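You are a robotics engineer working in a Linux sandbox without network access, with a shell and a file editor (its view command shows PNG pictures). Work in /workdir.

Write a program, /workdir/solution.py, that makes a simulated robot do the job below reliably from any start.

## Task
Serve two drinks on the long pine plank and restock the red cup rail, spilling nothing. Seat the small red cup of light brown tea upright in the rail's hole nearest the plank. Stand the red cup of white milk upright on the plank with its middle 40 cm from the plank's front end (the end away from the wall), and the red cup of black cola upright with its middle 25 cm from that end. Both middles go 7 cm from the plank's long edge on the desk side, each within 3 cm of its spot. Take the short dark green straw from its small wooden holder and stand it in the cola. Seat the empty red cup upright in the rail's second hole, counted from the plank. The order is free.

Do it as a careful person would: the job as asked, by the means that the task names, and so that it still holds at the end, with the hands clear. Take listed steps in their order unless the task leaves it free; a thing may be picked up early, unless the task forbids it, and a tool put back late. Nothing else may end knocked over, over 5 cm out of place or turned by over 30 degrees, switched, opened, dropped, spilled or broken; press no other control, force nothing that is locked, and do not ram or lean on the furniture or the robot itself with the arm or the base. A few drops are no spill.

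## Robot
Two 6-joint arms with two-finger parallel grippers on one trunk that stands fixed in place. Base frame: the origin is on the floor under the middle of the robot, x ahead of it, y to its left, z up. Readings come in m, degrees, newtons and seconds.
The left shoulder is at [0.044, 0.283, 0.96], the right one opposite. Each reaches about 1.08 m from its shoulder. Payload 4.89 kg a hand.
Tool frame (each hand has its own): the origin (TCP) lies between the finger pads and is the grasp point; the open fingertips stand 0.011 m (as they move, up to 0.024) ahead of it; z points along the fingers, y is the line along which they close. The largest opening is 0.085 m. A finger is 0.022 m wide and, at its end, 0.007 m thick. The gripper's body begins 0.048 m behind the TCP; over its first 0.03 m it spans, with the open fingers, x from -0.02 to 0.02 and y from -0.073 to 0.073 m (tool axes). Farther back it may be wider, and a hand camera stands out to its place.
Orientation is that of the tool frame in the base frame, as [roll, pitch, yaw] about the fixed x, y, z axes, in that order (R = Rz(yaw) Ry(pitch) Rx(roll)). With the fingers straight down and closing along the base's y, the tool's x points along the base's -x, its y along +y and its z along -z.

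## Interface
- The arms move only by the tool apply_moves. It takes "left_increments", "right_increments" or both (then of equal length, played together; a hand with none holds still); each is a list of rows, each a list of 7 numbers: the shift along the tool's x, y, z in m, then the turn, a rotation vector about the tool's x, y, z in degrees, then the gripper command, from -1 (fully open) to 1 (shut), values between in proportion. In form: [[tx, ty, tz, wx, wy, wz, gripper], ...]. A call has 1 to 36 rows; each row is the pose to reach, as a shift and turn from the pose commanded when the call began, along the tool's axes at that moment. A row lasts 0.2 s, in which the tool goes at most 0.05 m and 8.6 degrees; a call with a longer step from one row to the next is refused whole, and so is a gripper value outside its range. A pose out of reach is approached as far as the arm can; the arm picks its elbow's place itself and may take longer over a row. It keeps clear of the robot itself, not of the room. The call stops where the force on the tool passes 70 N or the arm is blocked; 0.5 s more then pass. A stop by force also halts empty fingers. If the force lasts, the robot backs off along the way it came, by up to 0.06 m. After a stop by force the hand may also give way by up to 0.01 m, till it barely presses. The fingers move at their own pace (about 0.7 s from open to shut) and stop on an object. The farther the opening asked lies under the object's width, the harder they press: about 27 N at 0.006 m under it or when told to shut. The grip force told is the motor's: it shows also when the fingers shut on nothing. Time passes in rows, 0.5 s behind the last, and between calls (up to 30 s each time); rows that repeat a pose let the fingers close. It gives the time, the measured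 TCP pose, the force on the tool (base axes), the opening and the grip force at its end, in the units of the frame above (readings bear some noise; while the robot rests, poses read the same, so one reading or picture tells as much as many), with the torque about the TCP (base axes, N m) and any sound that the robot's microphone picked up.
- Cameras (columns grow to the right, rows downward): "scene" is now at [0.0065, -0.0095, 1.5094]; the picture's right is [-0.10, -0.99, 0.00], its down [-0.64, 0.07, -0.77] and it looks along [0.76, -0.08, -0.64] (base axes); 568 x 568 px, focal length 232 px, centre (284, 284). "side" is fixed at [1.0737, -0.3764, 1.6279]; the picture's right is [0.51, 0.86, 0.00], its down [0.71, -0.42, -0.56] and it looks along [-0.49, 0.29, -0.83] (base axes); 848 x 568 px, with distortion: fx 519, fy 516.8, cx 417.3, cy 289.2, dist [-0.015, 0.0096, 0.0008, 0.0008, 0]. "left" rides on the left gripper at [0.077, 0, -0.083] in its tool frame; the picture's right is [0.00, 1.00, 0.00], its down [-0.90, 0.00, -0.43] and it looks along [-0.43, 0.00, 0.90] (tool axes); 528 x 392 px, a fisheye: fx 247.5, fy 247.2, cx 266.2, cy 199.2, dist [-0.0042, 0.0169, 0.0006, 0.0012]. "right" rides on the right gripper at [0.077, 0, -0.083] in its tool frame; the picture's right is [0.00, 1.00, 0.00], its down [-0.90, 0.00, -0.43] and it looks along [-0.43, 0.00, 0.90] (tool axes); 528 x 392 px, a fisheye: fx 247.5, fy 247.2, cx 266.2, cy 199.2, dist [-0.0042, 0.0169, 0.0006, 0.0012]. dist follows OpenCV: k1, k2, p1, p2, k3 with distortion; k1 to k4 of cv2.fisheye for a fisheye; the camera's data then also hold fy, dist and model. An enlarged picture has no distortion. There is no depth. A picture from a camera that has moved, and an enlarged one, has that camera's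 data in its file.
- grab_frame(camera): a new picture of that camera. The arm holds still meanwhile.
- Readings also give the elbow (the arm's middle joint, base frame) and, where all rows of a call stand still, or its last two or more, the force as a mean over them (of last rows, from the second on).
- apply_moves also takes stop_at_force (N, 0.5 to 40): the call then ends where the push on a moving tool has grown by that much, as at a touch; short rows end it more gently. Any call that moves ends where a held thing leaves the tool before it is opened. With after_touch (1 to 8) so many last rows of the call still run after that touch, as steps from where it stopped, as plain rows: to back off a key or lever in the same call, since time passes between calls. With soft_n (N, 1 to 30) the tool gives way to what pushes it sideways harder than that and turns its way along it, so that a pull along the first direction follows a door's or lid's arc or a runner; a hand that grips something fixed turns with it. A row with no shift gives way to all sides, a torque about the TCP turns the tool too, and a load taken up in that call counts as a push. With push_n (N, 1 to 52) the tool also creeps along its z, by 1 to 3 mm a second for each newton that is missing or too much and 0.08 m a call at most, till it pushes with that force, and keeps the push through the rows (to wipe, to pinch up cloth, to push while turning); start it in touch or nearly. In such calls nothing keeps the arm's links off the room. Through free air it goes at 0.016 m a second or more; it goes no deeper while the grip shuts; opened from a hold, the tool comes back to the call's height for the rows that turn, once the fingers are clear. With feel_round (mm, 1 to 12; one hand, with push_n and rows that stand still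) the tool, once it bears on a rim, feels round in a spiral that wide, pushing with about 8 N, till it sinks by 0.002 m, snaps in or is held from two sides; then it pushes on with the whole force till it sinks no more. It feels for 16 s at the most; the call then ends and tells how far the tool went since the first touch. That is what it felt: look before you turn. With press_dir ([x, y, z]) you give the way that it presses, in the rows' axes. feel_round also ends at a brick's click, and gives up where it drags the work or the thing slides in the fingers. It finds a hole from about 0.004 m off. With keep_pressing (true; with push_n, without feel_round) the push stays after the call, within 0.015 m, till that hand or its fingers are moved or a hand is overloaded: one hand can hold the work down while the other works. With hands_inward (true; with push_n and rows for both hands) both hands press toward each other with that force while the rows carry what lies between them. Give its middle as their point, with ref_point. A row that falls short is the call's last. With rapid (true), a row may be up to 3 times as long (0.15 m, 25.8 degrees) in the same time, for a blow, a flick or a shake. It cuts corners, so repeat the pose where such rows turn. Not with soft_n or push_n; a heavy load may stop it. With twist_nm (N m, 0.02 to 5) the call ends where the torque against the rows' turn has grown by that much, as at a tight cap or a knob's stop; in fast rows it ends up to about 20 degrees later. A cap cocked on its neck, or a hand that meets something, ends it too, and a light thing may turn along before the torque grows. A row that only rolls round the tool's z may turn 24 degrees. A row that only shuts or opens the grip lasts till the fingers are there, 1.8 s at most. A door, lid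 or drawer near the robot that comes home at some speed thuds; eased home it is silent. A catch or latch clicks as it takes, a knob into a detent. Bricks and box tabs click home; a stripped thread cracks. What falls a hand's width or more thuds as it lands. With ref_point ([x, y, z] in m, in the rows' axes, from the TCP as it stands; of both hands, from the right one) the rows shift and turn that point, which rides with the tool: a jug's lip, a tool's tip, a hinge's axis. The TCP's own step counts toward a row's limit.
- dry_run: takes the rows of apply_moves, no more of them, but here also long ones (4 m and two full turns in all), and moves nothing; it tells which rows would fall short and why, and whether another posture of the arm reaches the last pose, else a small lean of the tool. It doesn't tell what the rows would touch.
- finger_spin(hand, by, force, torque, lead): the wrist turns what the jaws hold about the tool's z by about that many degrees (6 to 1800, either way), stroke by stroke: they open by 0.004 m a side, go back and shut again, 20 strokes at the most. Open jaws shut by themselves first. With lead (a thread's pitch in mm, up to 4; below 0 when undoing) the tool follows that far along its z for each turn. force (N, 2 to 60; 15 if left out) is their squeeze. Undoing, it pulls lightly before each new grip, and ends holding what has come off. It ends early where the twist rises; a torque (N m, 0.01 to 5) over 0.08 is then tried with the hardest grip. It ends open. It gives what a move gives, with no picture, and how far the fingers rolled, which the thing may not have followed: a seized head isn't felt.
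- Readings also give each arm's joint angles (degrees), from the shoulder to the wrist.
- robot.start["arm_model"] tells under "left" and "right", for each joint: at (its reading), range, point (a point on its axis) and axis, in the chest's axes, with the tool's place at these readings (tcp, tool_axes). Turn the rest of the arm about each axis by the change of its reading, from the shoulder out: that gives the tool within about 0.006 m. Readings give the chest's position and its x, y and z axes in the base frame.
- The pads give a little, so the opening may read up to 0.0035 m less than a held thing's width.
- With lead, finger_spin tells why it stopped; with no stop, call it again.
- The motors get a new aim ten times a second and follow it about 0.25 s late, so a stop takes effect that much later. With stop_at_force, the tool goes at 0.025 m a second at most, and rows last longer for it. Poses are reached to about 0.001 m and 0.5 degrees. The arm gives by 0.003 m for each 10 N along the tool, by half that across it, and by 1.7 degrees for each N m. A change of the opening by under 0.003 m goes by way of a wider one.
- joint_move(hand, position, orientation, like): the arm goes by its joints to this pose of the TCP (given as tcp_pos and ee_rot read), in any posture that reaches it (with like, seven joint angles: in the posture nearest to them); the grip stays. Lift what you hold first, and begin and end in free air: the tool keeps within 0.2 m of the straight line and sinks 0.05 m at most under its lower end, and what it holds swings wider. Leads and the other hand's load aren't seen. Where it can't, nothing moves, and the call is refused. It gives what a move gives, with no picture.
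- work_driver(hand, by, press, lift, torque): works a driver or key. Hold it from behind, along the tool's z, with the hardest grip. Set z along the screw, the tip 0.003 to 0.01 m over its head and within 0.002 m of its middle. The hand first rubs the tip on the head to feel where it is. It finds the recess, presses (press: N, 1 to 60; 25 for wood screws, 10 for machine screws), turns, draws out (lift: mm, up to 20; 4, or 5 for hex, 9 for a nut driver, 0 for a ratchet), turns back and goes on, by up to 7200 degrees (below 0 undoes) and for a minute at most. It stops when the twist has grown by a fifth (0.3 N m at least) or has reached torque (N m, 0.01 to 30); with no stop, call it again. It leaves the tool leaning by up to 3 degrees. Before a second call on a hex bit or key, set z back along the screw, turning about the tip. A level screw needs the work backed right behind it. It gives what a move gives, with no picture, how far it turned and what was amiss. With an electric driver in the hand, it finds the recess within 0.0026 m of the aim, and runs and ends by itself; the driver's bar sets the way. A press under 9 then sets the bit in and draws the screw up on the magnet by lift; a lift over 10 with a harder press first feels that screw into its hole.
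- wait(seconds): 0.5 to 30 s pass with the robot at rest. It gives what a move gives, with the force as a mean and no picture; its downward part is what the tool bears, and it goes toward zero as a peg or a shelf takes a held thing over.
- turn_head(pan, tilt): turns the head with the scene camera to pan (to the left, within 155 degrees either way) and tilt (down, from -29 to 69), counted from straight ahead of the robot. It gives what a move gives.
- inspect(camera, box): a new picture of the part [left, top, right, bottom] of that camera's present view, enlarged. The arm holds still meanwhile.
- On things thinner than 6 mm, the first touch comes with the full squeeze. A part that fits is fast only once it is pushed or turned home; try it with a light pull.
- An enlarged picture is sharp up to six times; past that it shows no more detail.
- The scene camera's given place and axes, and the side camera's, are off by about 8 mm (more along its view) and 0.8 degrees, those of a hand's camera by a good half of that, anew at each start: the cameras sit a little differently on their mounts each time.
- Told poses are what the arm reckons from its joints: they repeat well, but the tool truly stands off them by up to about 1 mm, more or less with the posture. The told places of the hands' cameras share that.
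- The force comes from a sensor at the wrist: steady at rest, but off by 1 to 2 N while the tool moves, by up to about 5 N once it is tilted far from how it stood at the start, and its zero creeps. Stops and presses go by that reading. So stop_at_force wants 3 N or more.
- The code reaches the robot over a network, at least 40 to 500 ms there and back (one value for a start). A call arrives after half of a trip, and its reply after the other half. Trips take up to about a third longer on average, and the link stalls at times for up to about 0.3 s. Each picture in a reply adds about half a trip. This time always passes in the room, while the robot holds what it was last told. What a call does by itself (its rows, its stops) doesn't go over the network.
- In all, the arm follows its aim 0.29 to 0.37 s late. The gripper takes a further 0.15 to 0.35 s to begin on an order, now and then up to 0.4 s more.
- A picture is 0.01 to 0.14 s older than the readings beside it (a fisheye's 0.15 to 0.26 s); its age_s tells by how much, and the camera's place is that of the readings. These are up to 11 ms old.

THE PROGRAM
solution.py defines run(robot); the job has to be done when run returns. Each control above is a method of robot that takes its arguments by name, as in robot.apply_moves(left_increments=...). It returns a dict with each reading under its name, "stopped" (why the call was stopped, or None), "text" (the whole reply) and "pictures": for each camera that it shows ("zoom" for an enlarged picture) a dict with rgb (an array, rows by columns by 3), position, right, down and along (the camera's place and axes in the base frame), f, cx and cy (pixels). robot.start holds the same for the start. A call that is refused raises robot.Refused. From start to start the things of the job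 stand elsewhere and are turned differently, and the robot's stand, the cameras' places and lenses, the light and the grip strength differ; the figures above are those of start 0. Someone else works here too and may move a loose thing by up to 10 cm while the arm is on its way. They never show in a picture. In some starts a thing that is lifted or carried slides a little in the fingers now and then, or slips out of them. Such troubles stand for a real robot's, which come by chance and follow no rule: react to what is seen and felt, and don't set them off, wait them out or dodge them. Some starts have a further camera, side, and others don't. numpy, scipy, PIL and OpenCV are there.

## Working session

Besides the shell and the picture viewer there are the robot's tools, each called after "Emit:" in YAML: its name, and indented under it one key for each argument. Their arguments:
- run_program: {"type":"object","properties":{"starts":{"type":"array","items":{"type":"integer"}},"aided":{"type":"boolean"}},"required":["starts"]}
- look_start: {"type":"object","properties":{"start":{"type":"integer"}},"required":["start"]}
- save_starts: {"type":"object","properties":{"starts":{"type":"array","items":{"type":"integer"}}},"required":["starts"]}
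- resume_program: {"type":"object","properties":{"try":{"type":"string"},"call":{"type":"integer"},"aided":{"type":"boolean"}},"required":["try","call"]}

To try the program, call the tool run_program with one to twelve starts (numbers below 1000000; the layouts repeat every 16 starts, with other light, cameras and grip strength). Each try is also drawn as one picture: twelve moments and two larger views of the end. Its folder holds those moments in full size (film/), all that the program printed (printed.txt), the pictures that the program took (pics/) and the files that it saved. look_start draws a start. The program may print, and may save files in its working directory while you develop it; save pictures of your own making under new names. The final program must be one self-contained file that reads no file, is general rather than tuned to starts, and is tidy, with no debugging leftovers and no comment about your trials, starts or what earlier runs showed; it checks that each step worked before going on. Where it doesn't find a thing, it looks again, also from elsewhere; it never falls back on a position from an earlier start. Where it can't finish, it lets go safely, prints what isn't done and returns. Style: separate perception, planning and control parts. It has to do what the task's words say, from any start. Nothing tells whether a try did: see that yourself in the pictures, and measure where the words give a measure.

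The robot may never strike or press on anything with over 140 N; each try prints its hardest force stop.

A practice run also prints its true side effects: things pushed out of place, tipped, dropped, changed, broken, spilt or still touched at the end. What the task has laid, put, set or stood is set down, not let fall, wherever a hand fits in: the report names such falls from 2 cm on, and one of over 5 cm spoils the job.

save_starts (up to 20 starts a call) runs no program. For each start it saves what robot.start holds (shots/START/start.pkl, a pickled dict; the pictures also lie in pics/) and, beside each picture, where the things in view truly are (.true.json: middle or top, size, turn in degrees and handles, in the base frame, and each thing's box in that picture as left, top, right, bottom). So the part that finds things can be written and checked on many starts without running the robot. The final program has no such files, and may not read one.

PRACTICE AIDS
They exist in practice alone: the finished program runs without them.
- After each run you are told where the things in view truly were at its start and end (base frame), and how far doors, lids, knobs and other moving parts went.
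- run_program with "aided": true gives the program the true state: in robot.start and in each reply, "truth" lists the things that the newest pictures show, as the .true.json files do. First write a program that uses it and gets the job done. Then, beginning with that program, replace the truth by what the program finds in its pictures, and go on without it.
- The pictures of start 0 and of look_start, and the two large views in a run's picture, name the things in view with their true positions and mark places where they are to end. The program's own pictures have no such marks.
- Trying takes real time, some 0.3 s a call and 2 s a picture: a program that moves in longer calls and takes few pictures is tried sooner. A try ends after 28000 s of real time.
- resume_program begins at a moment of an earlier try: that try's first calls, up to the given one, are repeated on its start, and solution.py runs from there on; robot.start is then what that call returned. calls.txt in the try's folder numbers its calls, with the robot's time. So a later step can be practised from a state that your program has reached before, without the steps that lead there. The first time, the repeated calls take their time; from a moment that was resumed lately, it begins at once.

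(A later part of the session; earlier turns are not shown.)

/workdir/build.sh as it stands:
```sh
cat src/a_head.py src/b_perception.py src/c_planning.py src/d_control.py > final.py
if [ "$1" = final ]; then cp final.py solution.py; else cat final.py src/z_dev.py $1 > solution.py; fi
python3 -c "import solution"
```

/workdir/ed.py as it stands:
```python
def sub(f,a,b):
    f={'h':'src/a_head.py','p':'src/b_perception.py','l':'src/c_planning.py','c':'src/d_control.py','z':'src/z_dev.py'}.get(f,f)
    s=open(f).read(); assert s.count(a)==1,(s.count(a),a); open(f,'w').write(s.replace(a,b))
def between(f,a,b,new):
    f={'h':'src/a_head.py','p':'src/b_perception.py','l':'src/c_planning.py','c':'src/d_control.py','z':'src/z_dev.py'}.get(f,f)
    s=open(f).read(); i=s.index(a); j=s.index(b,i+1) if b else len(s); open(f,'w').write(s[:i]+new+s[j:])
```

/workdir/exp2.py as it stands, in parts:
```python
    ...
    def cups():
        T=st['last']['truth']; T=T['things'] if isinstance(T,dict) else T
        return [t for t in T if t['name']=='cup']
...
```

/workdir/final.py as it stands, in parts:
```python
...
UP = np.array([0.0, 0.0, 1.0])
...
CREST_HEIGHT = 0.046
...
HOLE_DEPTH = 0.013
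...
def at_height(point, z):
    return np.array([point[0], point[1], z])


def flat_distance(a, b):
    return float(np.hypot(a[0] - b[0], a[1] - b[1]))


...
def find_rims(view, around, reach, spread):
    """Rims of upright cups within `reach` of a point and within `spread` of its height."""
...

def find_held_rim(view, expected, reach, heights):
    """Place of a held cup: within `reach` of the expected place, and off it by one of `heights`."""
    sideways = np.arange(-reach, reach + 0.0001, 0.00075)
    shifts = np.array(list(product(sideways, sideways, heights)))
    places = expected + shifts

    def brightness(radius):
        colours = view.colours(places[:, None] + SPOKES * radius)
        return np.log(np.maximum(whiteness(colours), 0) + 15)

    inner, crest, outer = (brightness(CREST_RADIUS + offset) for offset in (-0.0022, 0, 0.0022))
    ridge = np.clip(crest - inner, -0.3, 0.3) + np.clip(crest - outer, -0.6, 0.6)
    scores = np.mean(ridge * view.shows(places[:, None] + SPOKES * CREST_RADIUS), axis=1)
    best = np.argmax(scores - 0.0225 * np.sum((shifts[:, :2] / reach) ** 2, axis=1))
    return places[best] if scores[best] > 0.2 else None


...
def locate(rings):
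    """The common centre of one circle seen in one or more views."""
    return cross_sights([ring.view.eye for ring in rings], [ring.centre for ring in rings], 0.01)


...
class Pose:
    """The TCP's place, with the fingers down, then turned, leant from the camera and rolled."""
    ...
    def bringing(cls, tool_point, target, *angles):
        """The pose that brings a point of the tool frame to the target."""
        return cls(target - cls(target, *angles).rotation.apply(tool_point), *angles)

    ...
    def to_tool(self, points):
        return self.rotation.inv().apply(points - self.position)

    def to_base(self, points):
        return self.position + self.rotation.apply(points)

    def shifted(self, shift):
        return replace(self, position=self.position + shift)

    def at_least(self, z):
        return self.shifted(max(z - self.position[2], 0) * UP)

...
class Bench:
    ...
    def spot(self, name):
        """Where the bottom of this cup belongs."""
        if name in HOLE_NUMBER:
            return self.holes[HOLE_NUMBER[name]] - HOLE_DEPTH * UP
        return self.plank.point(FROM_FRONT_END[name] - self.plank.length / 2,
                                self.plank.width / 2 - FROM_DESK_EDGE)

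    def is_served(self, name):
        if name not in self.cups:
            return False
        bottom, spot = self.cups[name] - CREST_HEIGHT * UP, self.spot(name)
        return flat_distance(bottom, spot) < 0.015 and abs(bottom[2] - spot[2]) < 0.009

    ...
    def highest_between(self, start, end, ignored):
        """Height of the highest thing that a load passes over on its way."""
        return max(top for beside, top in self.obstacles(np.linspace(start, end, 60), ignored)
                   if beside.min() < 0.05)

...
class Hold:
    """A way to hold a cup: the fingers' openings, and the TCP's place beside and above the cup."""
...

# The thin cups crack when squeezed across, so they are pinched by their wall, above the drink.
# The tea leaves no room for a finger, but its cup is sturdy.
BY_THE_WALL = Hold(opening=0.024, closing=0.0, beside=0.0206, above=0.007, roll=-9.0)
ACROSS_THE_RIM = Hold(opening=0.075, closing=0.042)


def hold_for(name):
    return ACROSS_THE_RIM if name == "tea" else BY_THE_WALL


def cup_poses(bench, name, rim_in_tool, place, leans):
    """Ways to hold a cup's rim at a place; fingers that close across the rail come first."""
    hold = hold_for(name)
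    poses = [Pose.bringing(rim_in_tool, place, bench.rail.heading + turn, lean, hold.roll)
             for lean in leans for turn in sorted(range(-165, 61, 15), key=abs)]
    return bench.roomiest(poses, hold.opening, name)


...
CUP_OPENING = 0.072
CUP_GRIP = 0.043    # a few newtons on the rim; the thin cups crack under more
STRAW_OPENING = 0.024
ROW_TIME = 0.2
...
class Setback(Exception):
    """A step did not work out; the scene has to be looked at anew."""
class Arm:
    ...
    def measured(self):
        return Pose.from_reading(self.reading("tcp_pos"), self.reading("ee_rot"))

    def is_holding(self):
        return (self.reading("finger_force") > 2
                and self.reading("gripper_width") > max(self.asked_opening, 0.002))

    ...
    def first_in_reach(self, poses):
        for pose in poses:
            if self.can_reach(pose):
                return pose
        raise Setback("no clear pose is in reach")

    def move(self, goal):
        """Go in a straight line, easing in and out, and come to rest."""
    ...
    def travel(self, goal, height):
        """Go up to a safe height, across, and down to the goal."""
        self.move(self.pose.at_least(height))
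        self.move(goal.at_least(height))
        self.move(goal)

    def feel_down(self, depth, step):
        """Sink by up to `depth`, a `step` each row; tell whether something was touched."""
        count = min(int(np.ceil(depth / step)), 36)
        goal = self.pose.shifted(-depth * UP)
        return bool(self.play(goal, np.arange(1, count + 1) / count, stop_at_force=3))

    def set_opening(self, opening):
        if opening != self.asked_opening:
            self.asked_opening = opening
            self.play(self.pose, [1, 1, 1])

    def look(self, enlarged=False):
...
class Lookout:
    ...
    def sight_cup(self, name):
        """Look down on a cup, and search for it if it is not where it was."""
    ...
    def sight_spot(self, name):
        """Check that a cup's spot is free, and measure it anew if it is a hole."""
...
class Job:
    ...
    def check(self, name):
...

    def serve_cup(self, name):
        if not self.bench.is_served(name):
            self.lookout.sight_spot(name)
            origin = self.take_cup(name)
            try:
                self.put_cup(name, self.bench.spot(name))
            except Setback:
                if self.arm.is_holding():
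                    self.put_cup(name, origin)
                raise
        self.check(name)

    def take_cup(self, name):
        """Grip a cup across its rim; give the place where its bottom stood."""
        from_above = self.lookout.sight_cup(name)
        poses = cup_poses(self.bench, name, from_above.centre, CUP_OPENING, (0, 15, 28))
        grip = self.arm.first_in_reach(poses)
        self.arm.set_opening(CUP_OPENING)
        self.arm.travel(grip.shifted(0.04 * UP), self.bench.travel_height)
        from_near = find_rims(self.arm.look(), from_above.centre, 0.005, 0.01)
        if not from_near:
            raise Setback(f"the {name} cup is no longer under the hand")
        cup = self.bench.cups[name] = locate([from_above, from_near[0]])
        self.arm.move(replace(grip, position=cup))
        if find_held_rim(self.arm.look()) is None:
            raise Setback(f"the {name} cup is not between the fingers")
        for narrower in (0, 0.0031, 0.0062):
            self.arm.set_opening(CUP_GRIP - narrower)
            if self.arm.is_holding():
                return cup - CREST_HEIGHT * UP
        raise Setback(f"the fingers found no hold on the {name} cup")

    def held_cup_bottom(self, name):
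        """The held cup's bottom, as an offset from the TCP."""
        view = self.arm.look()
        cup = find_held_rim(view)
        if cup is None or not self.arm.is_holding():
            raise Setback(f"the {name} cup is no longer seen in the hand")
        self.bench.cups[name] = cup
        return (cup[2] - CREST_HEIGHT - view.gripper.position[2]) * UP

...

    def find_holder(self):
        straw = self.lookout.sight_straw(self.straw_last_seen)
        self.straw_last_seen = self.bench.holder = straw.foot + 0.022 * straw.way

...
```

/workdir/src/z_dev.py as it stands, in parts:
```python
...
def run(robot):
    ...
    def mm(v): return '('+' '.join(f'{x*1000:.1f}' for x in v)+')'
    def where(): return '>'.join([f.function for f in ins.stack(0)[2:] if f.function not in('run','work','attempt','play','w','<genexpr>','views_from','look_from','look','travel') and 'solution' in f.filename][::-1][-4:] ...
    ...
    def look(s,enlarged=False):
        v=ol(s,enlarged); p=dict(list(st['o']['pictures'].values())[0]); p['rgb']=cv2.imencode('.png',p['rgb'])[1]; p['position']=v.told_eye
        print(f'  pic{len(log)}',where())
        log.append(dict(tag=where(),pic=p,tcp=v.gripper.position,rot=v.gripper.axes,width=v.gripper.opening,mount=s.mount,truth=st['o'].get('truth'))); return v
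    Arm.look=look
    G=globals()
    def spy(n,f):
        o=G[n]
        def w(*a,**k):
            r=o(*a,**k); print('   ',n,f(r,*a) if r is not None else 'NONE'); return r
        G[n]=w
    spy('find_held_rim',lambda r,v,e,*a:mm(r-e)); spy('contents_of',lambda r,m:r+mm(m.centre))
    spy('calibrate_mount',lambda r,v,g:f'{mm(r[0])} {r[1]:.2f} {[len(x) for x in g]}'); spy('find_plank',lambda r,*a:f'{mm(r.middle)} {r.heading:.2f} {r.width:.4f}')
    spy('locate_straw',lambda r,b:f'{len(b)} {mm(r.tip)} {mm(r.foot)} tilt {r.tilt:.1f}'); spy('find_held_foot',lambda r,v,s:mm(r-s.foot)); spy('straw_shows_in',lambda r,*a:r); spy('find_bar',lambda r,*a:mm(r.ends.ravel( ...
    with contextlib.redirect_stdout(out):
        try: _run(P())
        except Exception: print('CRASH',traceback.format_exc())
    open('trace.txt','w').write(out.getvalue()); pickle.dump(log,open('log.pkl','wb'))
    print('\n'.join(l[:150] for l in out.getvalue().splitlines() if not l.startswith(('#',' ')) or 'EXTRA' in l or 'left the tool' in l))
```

```bash
cd /workdir && for s in 103 107 110; do echo == $s; grep -B2 "find_held_rim" runs/012_start$s/trace.txt | grep -v "^--" | grep -v "^  pic" | cut -c1-110 | paste - - | sed 's/serve_cup>//; s/find_held_rim//' ; done; tail -20 runs/016_start103/trace.txt | cut -c1-200; cat runs/016_start103/printed.txt | tail -5
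```

```text
== 103
#69 98s take_cup>move (652.9 -189.0 854.9) w72.2 f0.0 F[-0.7, -0.3, 0.1]  	     (0.0 -0.8 0.5)
#72 103s put_cup>move (652.6 -189.0 888.6) w45.9 f9.9 F[-0.6, -0.6, -1.3]  	     (-0.8 -0.8 0.0)
#76 108s put_cup>move (567.4 -115.6 861.2) w45.9 f10.5 F[-0.3, -0.1, -0.6]  	     (-0.8 0.0 -1.0)
#79 115s put_cup>feel_down (567.5 -115.5 822.5) w45.9 f10.6 F[-0.4, 0.4, 0.4] STOP stopped in row 22	     (-0.8 0.0 -1.0)
#96 138s take_cup>move (568.2 -21.4 821.3) w72.5 f0.0 F[-0.9, 0.0, 0.2]  	     (0.0 0.0 0.5)
#99 142s put_cup>move (568.0 -21.8 888.2) w45.1 f7.7 F[-0.7, -0.2, -0.8]  	     (0.0 -0.8 0.5)
#102 148s put_cup>move (901.0 -229.4 892.7) w45.1 f7.7 F[-0.7, -0.8, -0.1]  	     (-0.8 0.0 -3.0)
#105 154s put_cup>feel_down (901.0 -229.5 857.8) w45.1 f8.0 F[-0.5, 0.0, 0.6] STOP stopped in row 22	     (-0.8 0.0 -3.0)
#125 179s take_cup>move (562.2 67.4 821.0) w72.9 f0.2 F[-0.8, 0.0, 0.5]  	     (0.0 -0.8 1.0)
#128 183s put_cup>move (561.9 67.3 888.4) w45.1 f6.8 F[-0.2, 0.4, -0.5]  	     (-0.8 0.0 -0.5)
#131 188s put_cup>move (750.8 -229.8 893.5) w45.1 f7.0 F[-0.7, 0.1, -0.3]  	     (-0.8 -0.8 1.0)
#134 194s put_cup>feel_down (751.2 -229.9 854.4) w45.1 f6.9 F[-0.4, 0.3, 0.4] STOP stopped in row 20	     (-0.8 -0.8 1.0)
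#155 223s take_cup>move (730.4 19.9 797.1) w72.2 f0.1 F[-0.7, 0.2, 0.3]  	     (0.0 -0.8 0.5)
#158 228s put_cup>move (730.4 20.1 867.7) w45.9 f8.8 F[-0.1, -0.3, -1.0]  	     (-0.8 0.0 -1.0)
#162 233s put_cup>move (569.4 -22.5 861.5) w45.9 f8.2 F[-0.7, 0.3, 0.1]  	     (-0.8 0.0 -1.5)
#165 239s put_cup>feel_down (569.1 -22.7 822.5) w45.9 f8.5 F[-0.8, 0.7, 0.4] STOP stopped in row 21 	     (-0.8 0.0 -1.5)
== 107
#69 108s take_cup>move (551.9 -149.9 855.1) w72.3 f0.0 F[0.1, -0.3, 0.2]  	     (0.0 -0.8 1.0)
#72 113s put_cup>move (551.8 -149.8 887.2) w46.4 f11.8 F[0.2, -0.3, -0.8]  	     (0.0 -0.8 0.0)
#76 119s put_cup>move (467.6 -64.2 861.4) w46.4 f11.8 F[0.4, -0.9, -0.5]  	     (-0.7 0.8 -2.0)
#79 126s put_cup>feel_down (467.9 -63.9 822.8) w46.4 f12.5 F[0.0, -0.3, -0.1] STOP stopped in row 23	     (-0.7 0.0 -1.0)
#96 152s take_cup>move (468.0 29.4 821.4) w71.7 f0.0 F[-0.1, -0.5, -0.2]  	     (0.0 -0.8 0.5)
#99 157s put_cup>move (468.3 29.6 887.2) w45.1 f7.4 F[0.4, -0.7, -0.7]  	     (0.0 -0.8 0.0)
#102 163s put_cup>move (801.1 -179.6 892.7) w45.1 f7.3 F[-0.2, 0.1, 0.3]  	     (-0.8 0.0 -6.0)
#105 170s put_cup>feel_down (801.4 -179.5 860.5) w45.1 f6.7 F[-0.2, 0.2, 0.5] STOP stopped in row 21	     (-0.8 -0.8 -5.0)
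#122 194s take_cup>move (462.2 117.6 821.8) w72.0 f0.0 F[-0.2, -0.2, -0.1]  	     (0.0 0.0 0.0)
#125 200s put_cup>move (461.9 117.7 887.3) w45.1 f6.8 F[-0.4, -0.9, -1.0]  	     (-0.7 0.8 -2.0)
#128 205s put_cup>move (651.1 -179.2 894.4) w45.1 f7.2 F[0.3, -0.7, -1.1]  	     (-0.8 -0.8 0.0)
#131 212s put_cup>feel_down (651.2 -179.2 855.4) w45.1 f6.6 F[0.2, -0.2, -0.2] STOP stopped in row 2	     (-0.8 -0.8 0.5)
#152 243s take_cup>move (625.9 56.7 797.1) w72.0 f0.0 F[0.1, -0.6, 0.2]  	     (0.0 -0.8 0.5)
#155 248s put_cup>move (625.6 56.9 869.6) w45.1 f7.7 F[0.4, -0.3, -0.7]  	     (0.0 0.0 -1.0)
#159 254s put_cup>move (468.9 28.7 862.7) w45.1 f8.0 F[0.1, -0.5, -0.1]  	     (0.0 0.0 -1.0)
#162 261s put_cup>feel_down (468.4 29.0 822.1) w45.1 f7.0 F[0.3, -0.8, 0.9] STOP stopped in row 23 (	     (0.0 0.0 -1.0)
== 110
#69 105s take_cup>move (580.1 -221.1 854.1) w72.0 f0.0 F[0.3, -0.4, 1.5]  	     (0.8 -1.5 2.0)
#72 110s put_cup>move (579.7 -221.2 887.3) w45.9 f6.3 F[-0.7, -1.1, -0.3]  	     (0.0 -0.8 1.0)
#76 116s put_cup>move (516.7 -66.0 860.6) w45.9 f6.1 F[0.1, -0.4, 0.4]  	     (0.0 -0.8 0.5)
#79 122s put_cup>feel_down (516.2 -65.9 821.4) w46.5 f5.9 F[-0.2, -1.2, 1.2] STOP stopped in row 22 	     (0.0 0.0 -0.5)
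#96 147s take_cup>move (518.2 27.3 821.2) w72.0 f0.1 F[-0.2, -1.0, 0.7]  	     (0.0 -0.8 1.0)
#99 152s put_cup>move (518.0 27.4 888.2) w45.9 f5.7 F[0.0, -0.9, 0.1]  	     (-0.8 -0.8 0.0)
#102 157s put_cup>move (850.3 -181.5 892.8) w45.9 f5.5 F[-0.7, -1.1, -0.2]  	     (-0.8 -0.8 0.5)
#105 164s put_cup>feel_down (851.0 -181.1 854.8) w45.9 f5.4 F[-0.2, -1.0, 1.3] STOP stopped in row 2	     (-0.8 -0.8 0.5)
#122 187s take_cup>move (512.4 116.1 821.4) w72.5 f0.1 F[0.2, -1.4, 0.5]  	     (0.0 0.0 0.0)
#125 192s put_cup>move (512.0 115.9 887.3) w45.6 f4.9 F[0.5, -0.7, 0.1]  	     (-0.8 0.0 -1.0)
#128 197s put_cup>move (701.0 -181.0 893.3) w45.6 f5.0 F[-0.5, -1.0, -0.3]  	     (-0.8 0.0 -4.5)
#131 204s put_cup>feel_down (700.7 -181.3 858.9) w45.6 f4.6 F[-1.1, -1.7, 0.4] STOP stopped in row 2	     (-0.8 0.0 -4.5)
#152 234s take_cup>move (715.7 61.7 795.7) w72.5 f0.0 F[-0.1, -1.1, 0.3]  	     (0.0 -0.8 2.0)
#155 239s put_cup>move (716.0 61.5 870.1) w46.5 f7.0 F[-0.4, -1.1, 0.5]  	     (0.0 -0.8 1.0)
#159 245s put_cup>move (518.2 26.8 860.8) w46.5 f6.6 F[-0.2, -0.4, 0.4]  	     (-0.8 0.0 0.0)
#162 252s put_cup>feel_down (518.3 27.2 821.3) w46.5 f6.9 F[-0.6, -0.8, 0.3] STOP stopped in row 23 	     (0.8 0.8 -0.5)
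#101 150s _run (709.7 20.1 807.0) w8.9 f31.9 F[-0.1, -0.3, 2.6]  
    find_held_rim (-0.8 -0.8 0.0)
empty 0 0.0089 31.9 seen [-0.8 -0.8  0. ] true [ 0.6 -0.2 -4. ] 2
#102 152s _run>move (709.9 19.9 866.5) w8.9 f31.2 F[-1.0, 0.3, -1.0]  
  pic26 _run
#104 153s _run (709.9 20.0 866.4) w8.9 f31.6 F[-0.8, 0.3, -0.9]  
    find_held_rim (-0.8 -1.5 0.0)
empty 0.06 0.0089 31.6 seen [-0.8 -1.5  0. ] true [-0.5  0.  -4.5] 3
#105 156s _run>move (709.8 20.0 925.8) w0.0 f25.0 F[-0.2, -0.5, -1.3] STOP stopped in row 8 (right hand): the held thing left the tool; the comma 
CRASH Traceback (most recent call last):
  File "solution.py", line 1201, in run
    try: _run(P())
         ~~~~^^^^^
  File "solution.py", line 1225, in _run
    arm.move(grip.shifted(dz*UP))
    ~~~~~~~~^^^^^^^^^^^^^^^^^^^^^
  File "solution.py", line 814, in move
    raise Setback(f"a move was stopped: {stopped}")
<run_path>.Setback: a move was stopped: stopped in row 8 (right hand): the held thing left the tool; the commanded pose is now the measured one

empty 0.06 0.0089 31.6 seen [-0.8 -1.5  0. ] true [-0.5  0.  -4.5] 3
#105 156s _run>move (709.8 20.0 925.8) w0.0 f25.0 F[-0.2, -0.5, -1.3] STOP stopped in row 8 (right hand): the held thing left the tool; the comma 
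CRASH Traceback (most recent call last):
<run_path>.Setback: a move was stopped: stopped in row 8 (right hand): the held thing left the tool; the commanded pose is now the measured one
```

View /workdir/runs/016_start103/film.png

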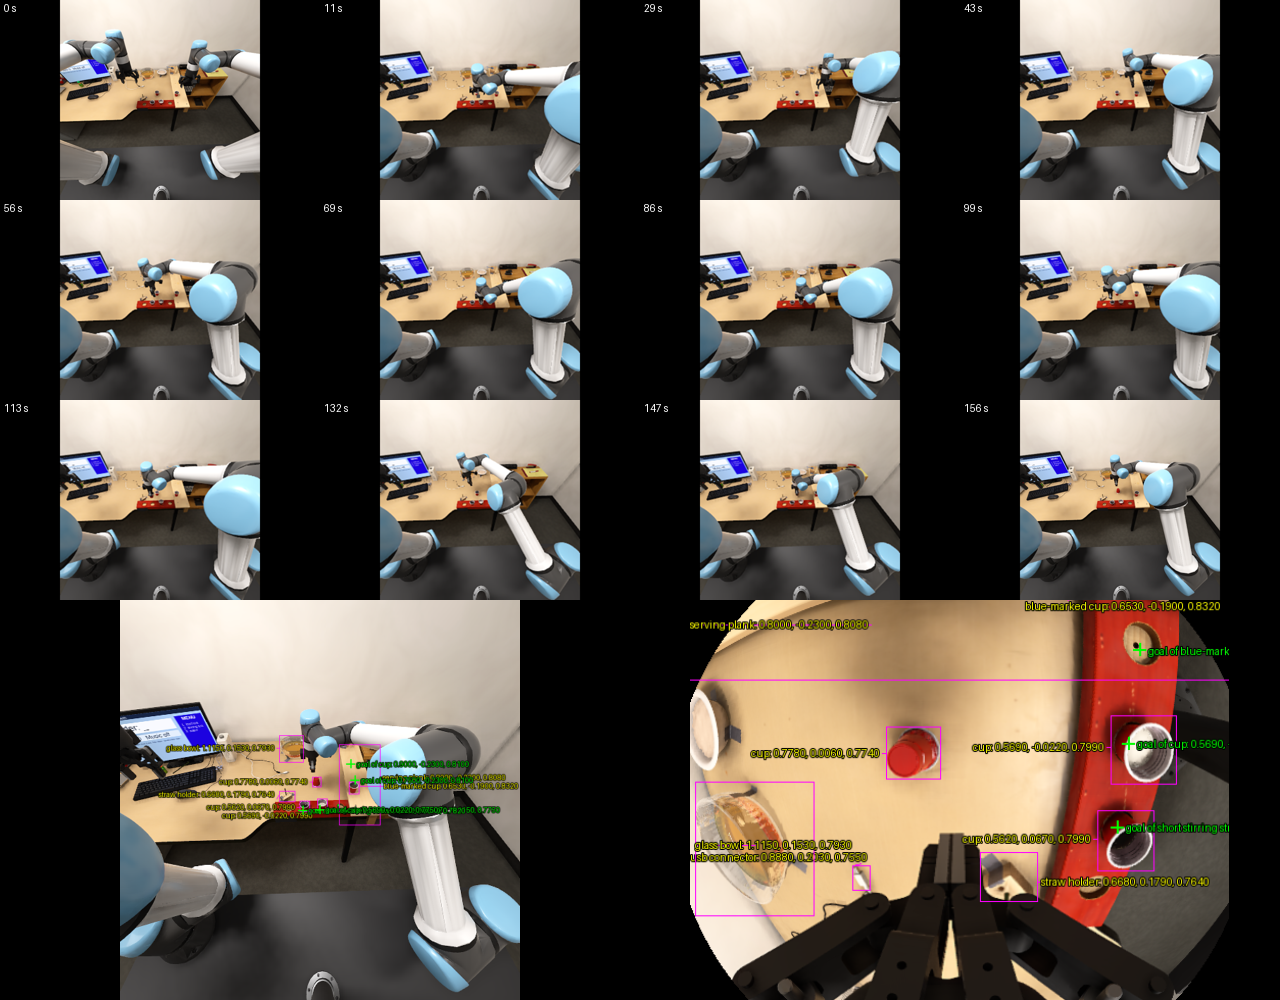

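```bash
cd /workdir && for d in runs/00[5-9]_* runs/01[013]_*; do echo "== $d $(grep -h '^PLAN' $d/solution.py | cut -c1-150)"; cat $d/printed.txt | cut -c1-230 | head -4; done | cut -c1-230 | head -90
```

```text
== runs/005_start0 
[[0.56, 0.2, 1.1]] {'stopped': None, 'text': 'right hand would fall short: row 1 (row 1: the arm would meet the other arm; short by 0.055 m and 0.0 degrees; no clear posture reaches the last pose from here; it does with the tool t
   3.6            pos [0.4204 0.5198 1.1499] err [ 0.4 -0.2 -0.1] rot [-0.  0. -0.] w 0.0853 ff 0.0 F [-0.4, -0.8, -1.0] stop None 
[[0.75, 0.1, 0.8]] {'stopped': None, 'text': 'every row is in reach', 'every row is in reach': '', 'pictures': {}}
[[0.85, 0.17, 0.9], [0.85, 0.17, 0.8]] {'stopped': None, 'text': 'right hand would fall short: row 1, 2 (row 1: joint 3 at its end (1 is at the shoulder); short by 0.09 m and 13.0 degrees; no clear posture reaches the last pose fr
== runs/006_start12 
blue-marked cup 0.007: 47.0>47.5/0.8 46.2>46.4/0.0 45.5>46.0/1.4 44.8>45.1/0.3 44.0>44.9/0.1 43.2>44.4/3.6 42.5>44.0/4.6 41.7>43.6/6.2 41.0>43.1/8.8 40.2>43.1/9.0 39.5>42.9/12.6
cup 0.007: 47.0>47.5/0.7 46.2>46.0/0.2 45.5>45.1/0.0 44.8>45.1/0.0 44.0>44.9/1.4 43.2>43.6/0.1 crack
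cup 0.001: 47.0>47.3/0.8 46.2>46.9/1.6 45.5>46.0/0.0 44.8>45.1/0.0 44.0>44.4/1.0 43.2>44.0/1.6 42.5>43.1/3.6 41.7>47.5/1.7 crack
cup 0.007: 47.0>47.5/1.5 46.2>46.9/3.5 45.5>47.3/3.0 44.8>46.4/5.8 44.0>46.4/6.3 43.2>46.0/6.6 42.5>45.5/8.9 41.7>44.9/10.3 41.0>44.0/8.9 40.2>43.6/10.2 39.5>42.9/10.6
== runs/006_start3 
blue-marked cup 0.007: 47.0>47.6/1.1 46.2>47.6/2.0 45.5>46.7/4.4 44.8>46.4/7.4 44.0>46.0/7.4 43.2>46.0/7.9 42.5>45.2/12.2 41.7>44.8/15.4 41.0>44.8/16.4 40.2>44.4/20.2 39.5>43.6/21.5
cup 0.007: 47.0>47.2/0.9 46.2>46.7/2.5 45.5>46.7/3.1 44.8>46.0/4.8 44.0>45.6/7.0 43.2>45.2/7.1 42.5>45.2/7.9 41.7>44.4/9.3 41.0>43.6/9.9 40.2>42.8/10.1 39.5>42.3/10.8
cup 0.001: 47.0>47.2/1.6 46.2>46.7/1.3 45.5>46.4/2.9 44.8>45.2/0.1 crack
cup 0.007: 47.0>47.6/1.7 46.2>46.4/0.1 crack
== runs/007_start0 
0 direct56: 46.5/5 45.9/6 46.5/6 45.9/5 46.5/6 46.5/5 45.9/6 45.9/6 45.9/5 45.9/5 45.9/6 46.5/5 46.5/6 45.9/6 45.9/5 46.5/5 45.9/6 45.9/5 45.9/5 45.9/6 dt 2.4
1 twostep: 45.9/5 45.9/4 46.5/4 45.9/5 45.9/5 45.9/4 46.5/4 45.9/4 45.9/3 45.6/4 51.5/0 crack dt 2.9
2 ramp: 45.9/4 45.9/4 45.9/4 45.9/4 45.9/3 45.9/4 45.9/4 45.9/4 45.9/4 45.9/3 44.3/17 45.0/0 45.0/0 45.3/0 44.3/0 44.3/0 45.3/0 45.0/0 45.3/0 45.3/0 dt 5.1
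3 direct56: 46.8/5 46.5/7 46.5/5 46.5/6 46.5/6 46.5/6 46.5/6 46.5/6 46.5/7 46.5/6 46.5/5 46.5/5 46.5/5 46.5/7 44.0/0 44.0/0 crack dt 2.3
== runs/007_start12 
0 twostep: 46.0/6 46.4/5 46.4/5 46.0/6 46.4/5 46.0/5 46.0/6 46.4/6 46.0/6 46.0/6 46.0/5 46.4/5 46.0/6 46.0/6 46.4/6 46.4/5 46.0/6 46.4/5 46.0/6 46.4/5 dt 3.1
1 ramp: 46.0/5 46.0/4 46.0/5 46.0/4 45.1/3 46.9/1 crack dt 5.9
2 direct56: 46.0/4 47.3/0 44.9/1 45.1/1 45.1/0 44.9/1 45.1/2 45.1/1 44.9/2 45.1/1 45.1/0 44.9/2 45.1/1 45.1/0 44.9/1 45.1/1 45.1/0 44.9/1 45.1/0 45.1/0 dt 2.2
3 twostep: 46.4/6 46.0/6 46.4/6 46.4/6 46.4/5 46.4/6 46.4/5 46.4/6 46.4/5 46.0/6 46.4/5 46.4/5 46.4/5 46.0/6 46.4/5 46.4/5 46.4/4 46.4/4 46.0/5 46.4/4 dt 3.6
== runs/007_start3 
0 twostep: 46.4/7 46.4/7 46.4/6 46.0/9 46.0/8 46.4/6 46.0/7 46.0/7 46.4/6 46.0/7 46.0/6 46.4/6 46.0/7 46.4/6 46.0/7 46.0/6 45.6/8 46.0/6 46.4/5 46.0/7 dt 2.6
1 ramp: 46.0/5 45.6/2 45.6/4 45.6/3 45.6/3 45.6/0 crack dt 6.0
2 direct56: 46.0/4 46.0/4 46.0/5 45.6/4 45.6/5 45.6/4 45.6/5 45.6/4 45.6/4 45.6/4 45.6/4 45.6/5 45.6/4 45.6/4 45.6/4 45.6/4 45.6/4 45.6/4 45.6/4 45.6/4 dt 2.1
3 twostep: 46.0/8 45.6/4 45.6/5 45.6/4 45.6/4 45.6/4 45.6/4 45.6/4 45.6/5 45.6/5 45.6/4 45.6/4 45.6/4 44.8/2 44.8/0 crack dt 3.2
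== runs/008_start0 
0 (0, 0, -8, 62, 44): #0 45.9/6 #2 44.0/1 CRACK | n=3 last 44.0/1
1 (25, 0, 4, 62, 44): #0 45.6/6 #16 44.3/1 #17 45.0/1 | n=40 last 45.0/0
2 (0, 0, 1.5, 75, 43): #0 45.9/10 | n=40 last 45.6/8
                                                                                                                                                                                                                                      
== runs/008_start12 
0 (0, 0, 1.5, 75, 43): #0 45.1/8 | n=40 last 44.9/6
1 (0, 0, -8, 62, 44): #0 46.0/5 #14 44.9/2 #16 43.6/0 CRACK | n=17 last 43.6/0
2 (25, 0, 4, 62, 44): #0 43.6/0 #26 44.9/0 #27 44.9/0 | n=40 last 44.9/0
                                                                                                                                                                                                                                      
== runs/008_start3 
0 (25, 0, 4, 62, 44): #0 46.0/5 #18 44.8/0 CRACK | n=19 last 44.8/0
1 (0, 0, 1.5, 75, 43): #0 44.8/7 #5 43.6/1 CRACK | n=6 last 43.6/1
2 (0, 0, -8, 62, 44): #0 44.4/0 | n=40 last 44.4/0
                                                                                                                                                                                                                                      
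== runs/009_start0 
0 44.3: t0 45.9/6.3 t31 45.9/5.7 | t98 last 45.9/6.7
1 42: t0 44.0/6.4 | t98 last 44.0/7.5
2 46.5: t0 47.1/0.9 | t98 last 47.1/1.5
3 45.5: t0 46.8/1.1 t44 46.8/2.2 | t97 last 46.8/1.7
== runs/009_start1 
0 46.5: t0 47.4/2.5 | t94 last 47.4/2.9
1 45.5: t0 46.1/0.0 CRACK | t0 last 46.1/0.0
2 44.3: t0 45.4/5.8 | t94 last 45.4/6.6
3 42: t0 44.2/9.6 t2 44.2/7.4 t3 44.2/7.2 t74 44.2/7.8 | t94 last 44.2/6.9
== runs/009_start15 
0 45.5: t0 47.5/5.2 | t95 last 47.5/5.8
1 44.3: t0 45.9/4.4 t36 45.9/3.9 t89 45.9/4.1 | t95 last 45.9/4.3
2 42: t0 44.3/8.9 | t95 last 44.3/9.0
3 46.5: t0 47.3/1.4 | t95 last 47.3/1.3
== runs/010_start0 
0 (0, 1.5, 70, 42): #0 45.9/14 #1 45.6/14 #25 45.9/14 #50 45.9/14 #75 45.6/14 | n=80 last ['45.6/11', '45.9/14', '45.6/13']
1 (0, 8, 70, 42): #0 44.3/8 #1 44.0/8 #21 41.8/0stopped in row 7 (right hand): the held thing left the tool; the commanded pose is now the measured one CRACK[False, True, False] | n=22 last ['44.0/6', '43.7/6', '41.8/0']
2 (0, 1.5, 70, 43): #0 45.3/8 #1 45.6/9 #25 45.3/7 #50 45.0/5 #75 45.0/6 | n=80 last ['45.0/6', '45.3/5', '45.3/7']
3 (0, 8, 70, 43): #0 45.6/8 #1 45.3/8 #25 45.3/6 #40 43.1/0stopped in row 7 (right hand): the held thing left the tool; the commanded pose is now the measured one CRACK[False, True, False] | n=41 last ['45.0/6', '44.3/5', '43.1/0'
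== runs/010_start1 
0 (0, 8, 70, 42): #0 45.4/15 #1 45.1/12 #25 45.4/16 #50 45.1/13 #75 45.1/12 | n=80 last ['45.4/15', '45.4/15', '45.4/13']
1 (0, 1.5, 70, 43): #0 45.1/7 #1 45.1/6 #3 43.2/0stopped in row 7 (right hand): the held thing left the tool; the commanded pose is now the measured one CRACK[False, True, False] | n=4 last ['45.1/6', '44.8/7', '43.2/0']
2 (0, 8, 70, 43): #0 45.1/7 #1 43.2/0stopped in row 7 (right hand): the held thing left the tool; the commanded pose is now the measured one CRACK[False, True, False] | n=2 last ['45.1/7', '43.2/0']
3 (0, 1.5, 70, 42): #0 44.5/10 #1 44.2/9stopped in row 7 (right hand): the held thing left the tool; the commanded pose is now the measured one CRACK[False, True, False] | n=4 last ['44.2/9', '44.2/8', '38.1/18']
== runs/010_start12 
0 (0, 8, 70, 43): #0 46.0/11 #1 45.5/9 #25 46.0/10 #50 45.5/8 #75 46.4/10 | n=80 last ['45.5/8', '46.4/10', '46.4/11']
1 (0, 1.5, 70, 42): #0 44.9/8 #1 44.4/9 #25 44.0/6 #50 44.4/7 #75 44.4/6 | n=80 last ['44.0/6', '44.4/7', '44.0/6']
2 (0, 8, 70, 42): #0 44.4/6 #1 44.0/5 #25 44.0/5 #46 42.9/2stopped in row 7 (right hand): the held thing left the tool; the commanded pose is now the measured one CRACK[False, True, False] | n=47 last ['44.0/5', '44.0/8', '42.9/2'
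3 (0, 1.5, 70, 43): #0 45.5/6 #1 45.1/8 #25 45.1/8 #50 44.9/5 #75 45.5/6 | n=80 last ['45.1/6', '44.9/6', '44.9/6']
== runs/010_start3 
0 (0, 1.5, 70, 43): #0 46.0/12 #1 46.4/13 #25 46.0/12 #50 46.4/13 #75 46.0/12 | n=80 last ['45.6/10', '45.6/12', '46.0/12']
1 (0, 8, 70, 43): #0 46.0/8 #1 45.6/8 #25 45.2/7 #38 44.4/3stopped in row 7 (right hand): the held thing left the tool; the commanded pose is now the measured one DENT | n=39 last ['45.2/8', '44.8/7', '44.4/3']
2 (0, 1.5, 70, 42): #0 44.4/8 #1 44.4/8 #6 41.6/0stopped in row 7 (right hand): the held thing left the tool; the commanded pose is now the measured one CRACK[False, True, False] | n=7 last ['43.6/8', '44.0/5', '41.6/0']
3 (0, 8, 70, 42): #0 44.4/8 #1 44.4/9stopped in row 7 (right hand): the held thing left the tool; the commanded pose is now the measured onestopped in row 6 (right hand): the held thing left the tool; the commanded pose is now the
== runs/011_start0 
#82 124s serve_cup>put_cup>feel_down (567.6 -115.2 821.6) w45.6 f10.0 F[0.0, -0.1, 0.1] STOP stopped in row 23 (right hand): the force on the tool cha
#108 165s serve_cup>put_cup>feel_down (901.5 -230.7 854.6) w45.0 f7.3 F[0.1, -0.6, -0.3] STOP stopped in row 20 (right hand): the force on the tool ch
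#143 210s serve_cup>put_cup>feel_down (753.3 -230.4 855.7) w45.0 f6.6 F[0.3, -0.1, 0.0] STOP stopped in row 22 (right hand): the force on the tool cha
#174 256s serve_cup>put_cup>feel_down (569.0 -22.3 821.7) w45.3 f6.7 F[0.7, -0.2, 0.8] STOP stopped in row 23 (right hand): the force on the tool chan
== runs/011_start9 
#81 121s serve_cup>put_cup>feel_down (468.3 -15.9 821.3) w45.6 f10.4 F[0.2, -0.2, 0.1] STOP stopped in row 21 (right hand): the force on the tool chan
#107 161s serve_cup>put_cup>feel_down (800.9 -129.9 854.6) w45.6 f6.7 F[0.2, -0.2, 0.4] STOP stopped in row 21 (right hand): the force on the tool cha
#133 199s serve_cup>put_cup>feel_down (650.6 -130.0 854.8) w45.2 f7.5 F[0.3, -0.1, 0.1] STOP stopped in row 21 (right hand): the force on the tool cha
#166 246s serve_cup>put_cup>feel_down (468.9 78.5 821.7) w45.6 f7.8 F[0.2, -0.8, 0.1] STOP stopped in row 21 (right hand): the force on the tool chang
```

```bash
cd /workdir && cat > e3.py <<'EOF'
from ed import *
between('l','# The thin cups crack','def cup_poses','''# The thin cups crack when squeezed across, so they are pinched by their wall, above the drink.
# The tea leaves no room for a finger, but its cup is sturdy.
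ABOVE_THE_DRINK = Hold(opening=0.024, closing=0.0, beside=0.0205, above=0.006, roll=-9.0)
HOLDS = {"tea": Hold(opening=0.075, closing=0.042), "milk": ABOVE_THE_DRINK,
         "cola": ABOVE_THE_DRINK, "empty": replace(ABOVE_THE_DRINK, beside=0.019, above=-0.004)}


''')
sub('l','hold = hold_for(name)','hold = HOLDS[name]')
between('c','    def serve_cup','    def find_holder','''    def serve_cup(self, name):
        if not self.bench.is_served(name):
            self.lookout.sight_spot(name)
            rim = self.take_cup(name)
            origin = self.bench.cups[name]
            try:
                self.put_cup(name, rim, self.bench.spot(name) + CREST_HEIGHT * UP)
            except Setback:
                if self.arm.is_holding():
                    self.put_cup(name, rim, origin)
                raise
        self.check(name)

    def take_cup(self, name):
        """Take hold of a cup; give its place in the tool frame."""
        arm, bench, hold = self.arm, self.bench, HOLDS[name]
        from_above = self.lookout.sight_cup(name)
        grip = arm.first_in_reach(
            cup_poses(bench, name, hold.rim_in_tool, from_above.centre, (0, 10, 20)))
        arm.set_opening(hold.opening)
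        arm.travel(grip.shifted(HOVER * UP), bench.travel_height)
        from_near = find_rims(arm.look(), from_above.centre, 0.005, 0.01)
        if not from_near:
            raise Setback(f"the {name} cup is no longer under the hand")
        cup = bench.cups[name] = locate([from_above, from_near[0]])
        arm.move(grip.shifted(cup - from_above.centre + HOVER * UP))
        if arm.feel_down(HOVER, 0.004):
            raise Setback(f"the fingers met something on their way to the {name} cup")
        arm.set_opening(hold.closing)
        if not arm.is_holding():
            raise Setback(f"the fingers found no hold on the {name} cup")
        return hold.rim_in_tool

    def held_cup(self, name, rim):
        """Look at the held cup, which may have slid; give its new place in the tool frame."""
        pose = self.arm.measured()
        cup = find_held_rim(self.arm.look(), pose.to_base(rim), 0.0015, np.arange(-0.024, 0.012, 0.0005))
        if cup is None or not self.arm.is_holding():
            raise Setback(f"the {name} cup is no longer seen in the hand")
        self.bench.cups[name] = at_height(pose.to_base(rim), cup[2])
        return pose.to_tool(self.bench.cups[name])

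    def put_cup(self, name, rim, place):
        """Carry the held cup to a place, lower it till it stands and let go."""
        arm, bench = self.arm, self.bench
        height = bench.highest_between(arm.pose.position, place, name) + CREST_HEIGHT + 0.04
        arm.move(arm.pose.at_least(height))
        rim = self.held_cup(name, rim)
        angles = arm.first_in_reach(cup_poses(bench, name, rim, place, [arm.pose.lean])).angles
        arm.travel(Pose.bringing(rim, place + HOVER * UP, *angles), height)
        rim = self.held_cup(name, rim)
        arm.move(Pose.bringing(rim, place + (HOLE_DEPTH + 0.01) * UP, *angles))
        for _ in range(3):
            gap = arm.pose.to_base(rim)[2] - place[2]
            touched = arm.feel_down(max(gap, 0) + 0.005, 0.0012)
            rim = self.held_cup(name, rim)
            if bench.cups[name][2] - place[2] < (0.004 if touched else 0.001):
                break
        else:
            raise Setback(f"the {name} cup does not go down onto its spot")
        arm.set_opening(HOLDS[name].opening)
        bench.cups[name] = place

''')
sub('c','''CUP_GRIP = 0.043    # a few newtons on the rim; the thin cups crack under more
''','''HOVER = 0.04
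''')
sub('z','''        print(f'  pic{len(log)}',where())''','''        print(f'  pic{len(log)}',where())
        T=st['o'].get('truth')
        if T and 'held_cup' in where():
            T=T['things'] if isinstance(T,dict) else T
            t=min([t for t in T if t['name'].endswith('cup')],key=lambda t:flat_distance(t['centre'],v.gripper.position))
            print('    true',mm(np.array(t['centre'])+0.022*UP-v.gripper.position),'tilt',t['tilt'])''')
sub('z',"lambda r,v,e,*a:mm(r-e))","lambda r,v,e,*a:mm(r-e)+' '+mm(r-v.gripper.position))")
EOF
python3 e3.py && sh build.sh && cat > held.sh <<'EOF'
for d in "$@"; do echo == $d; grep -B3 "find_held_rim" $d/trace.txt | grep -v "^--" | grep -v "^  pic" | sed -E 's/serve_cup>//; s/put_cup>//; s/find_held_rim//; s/STOP.*/S/; s/F\[.*\]//; s/^ +//' | awk '/^#/{if(l)print l; l=$0; next}{l=l" "$0}END{print l}' ; done
EOF
```

```text
(no output)
```

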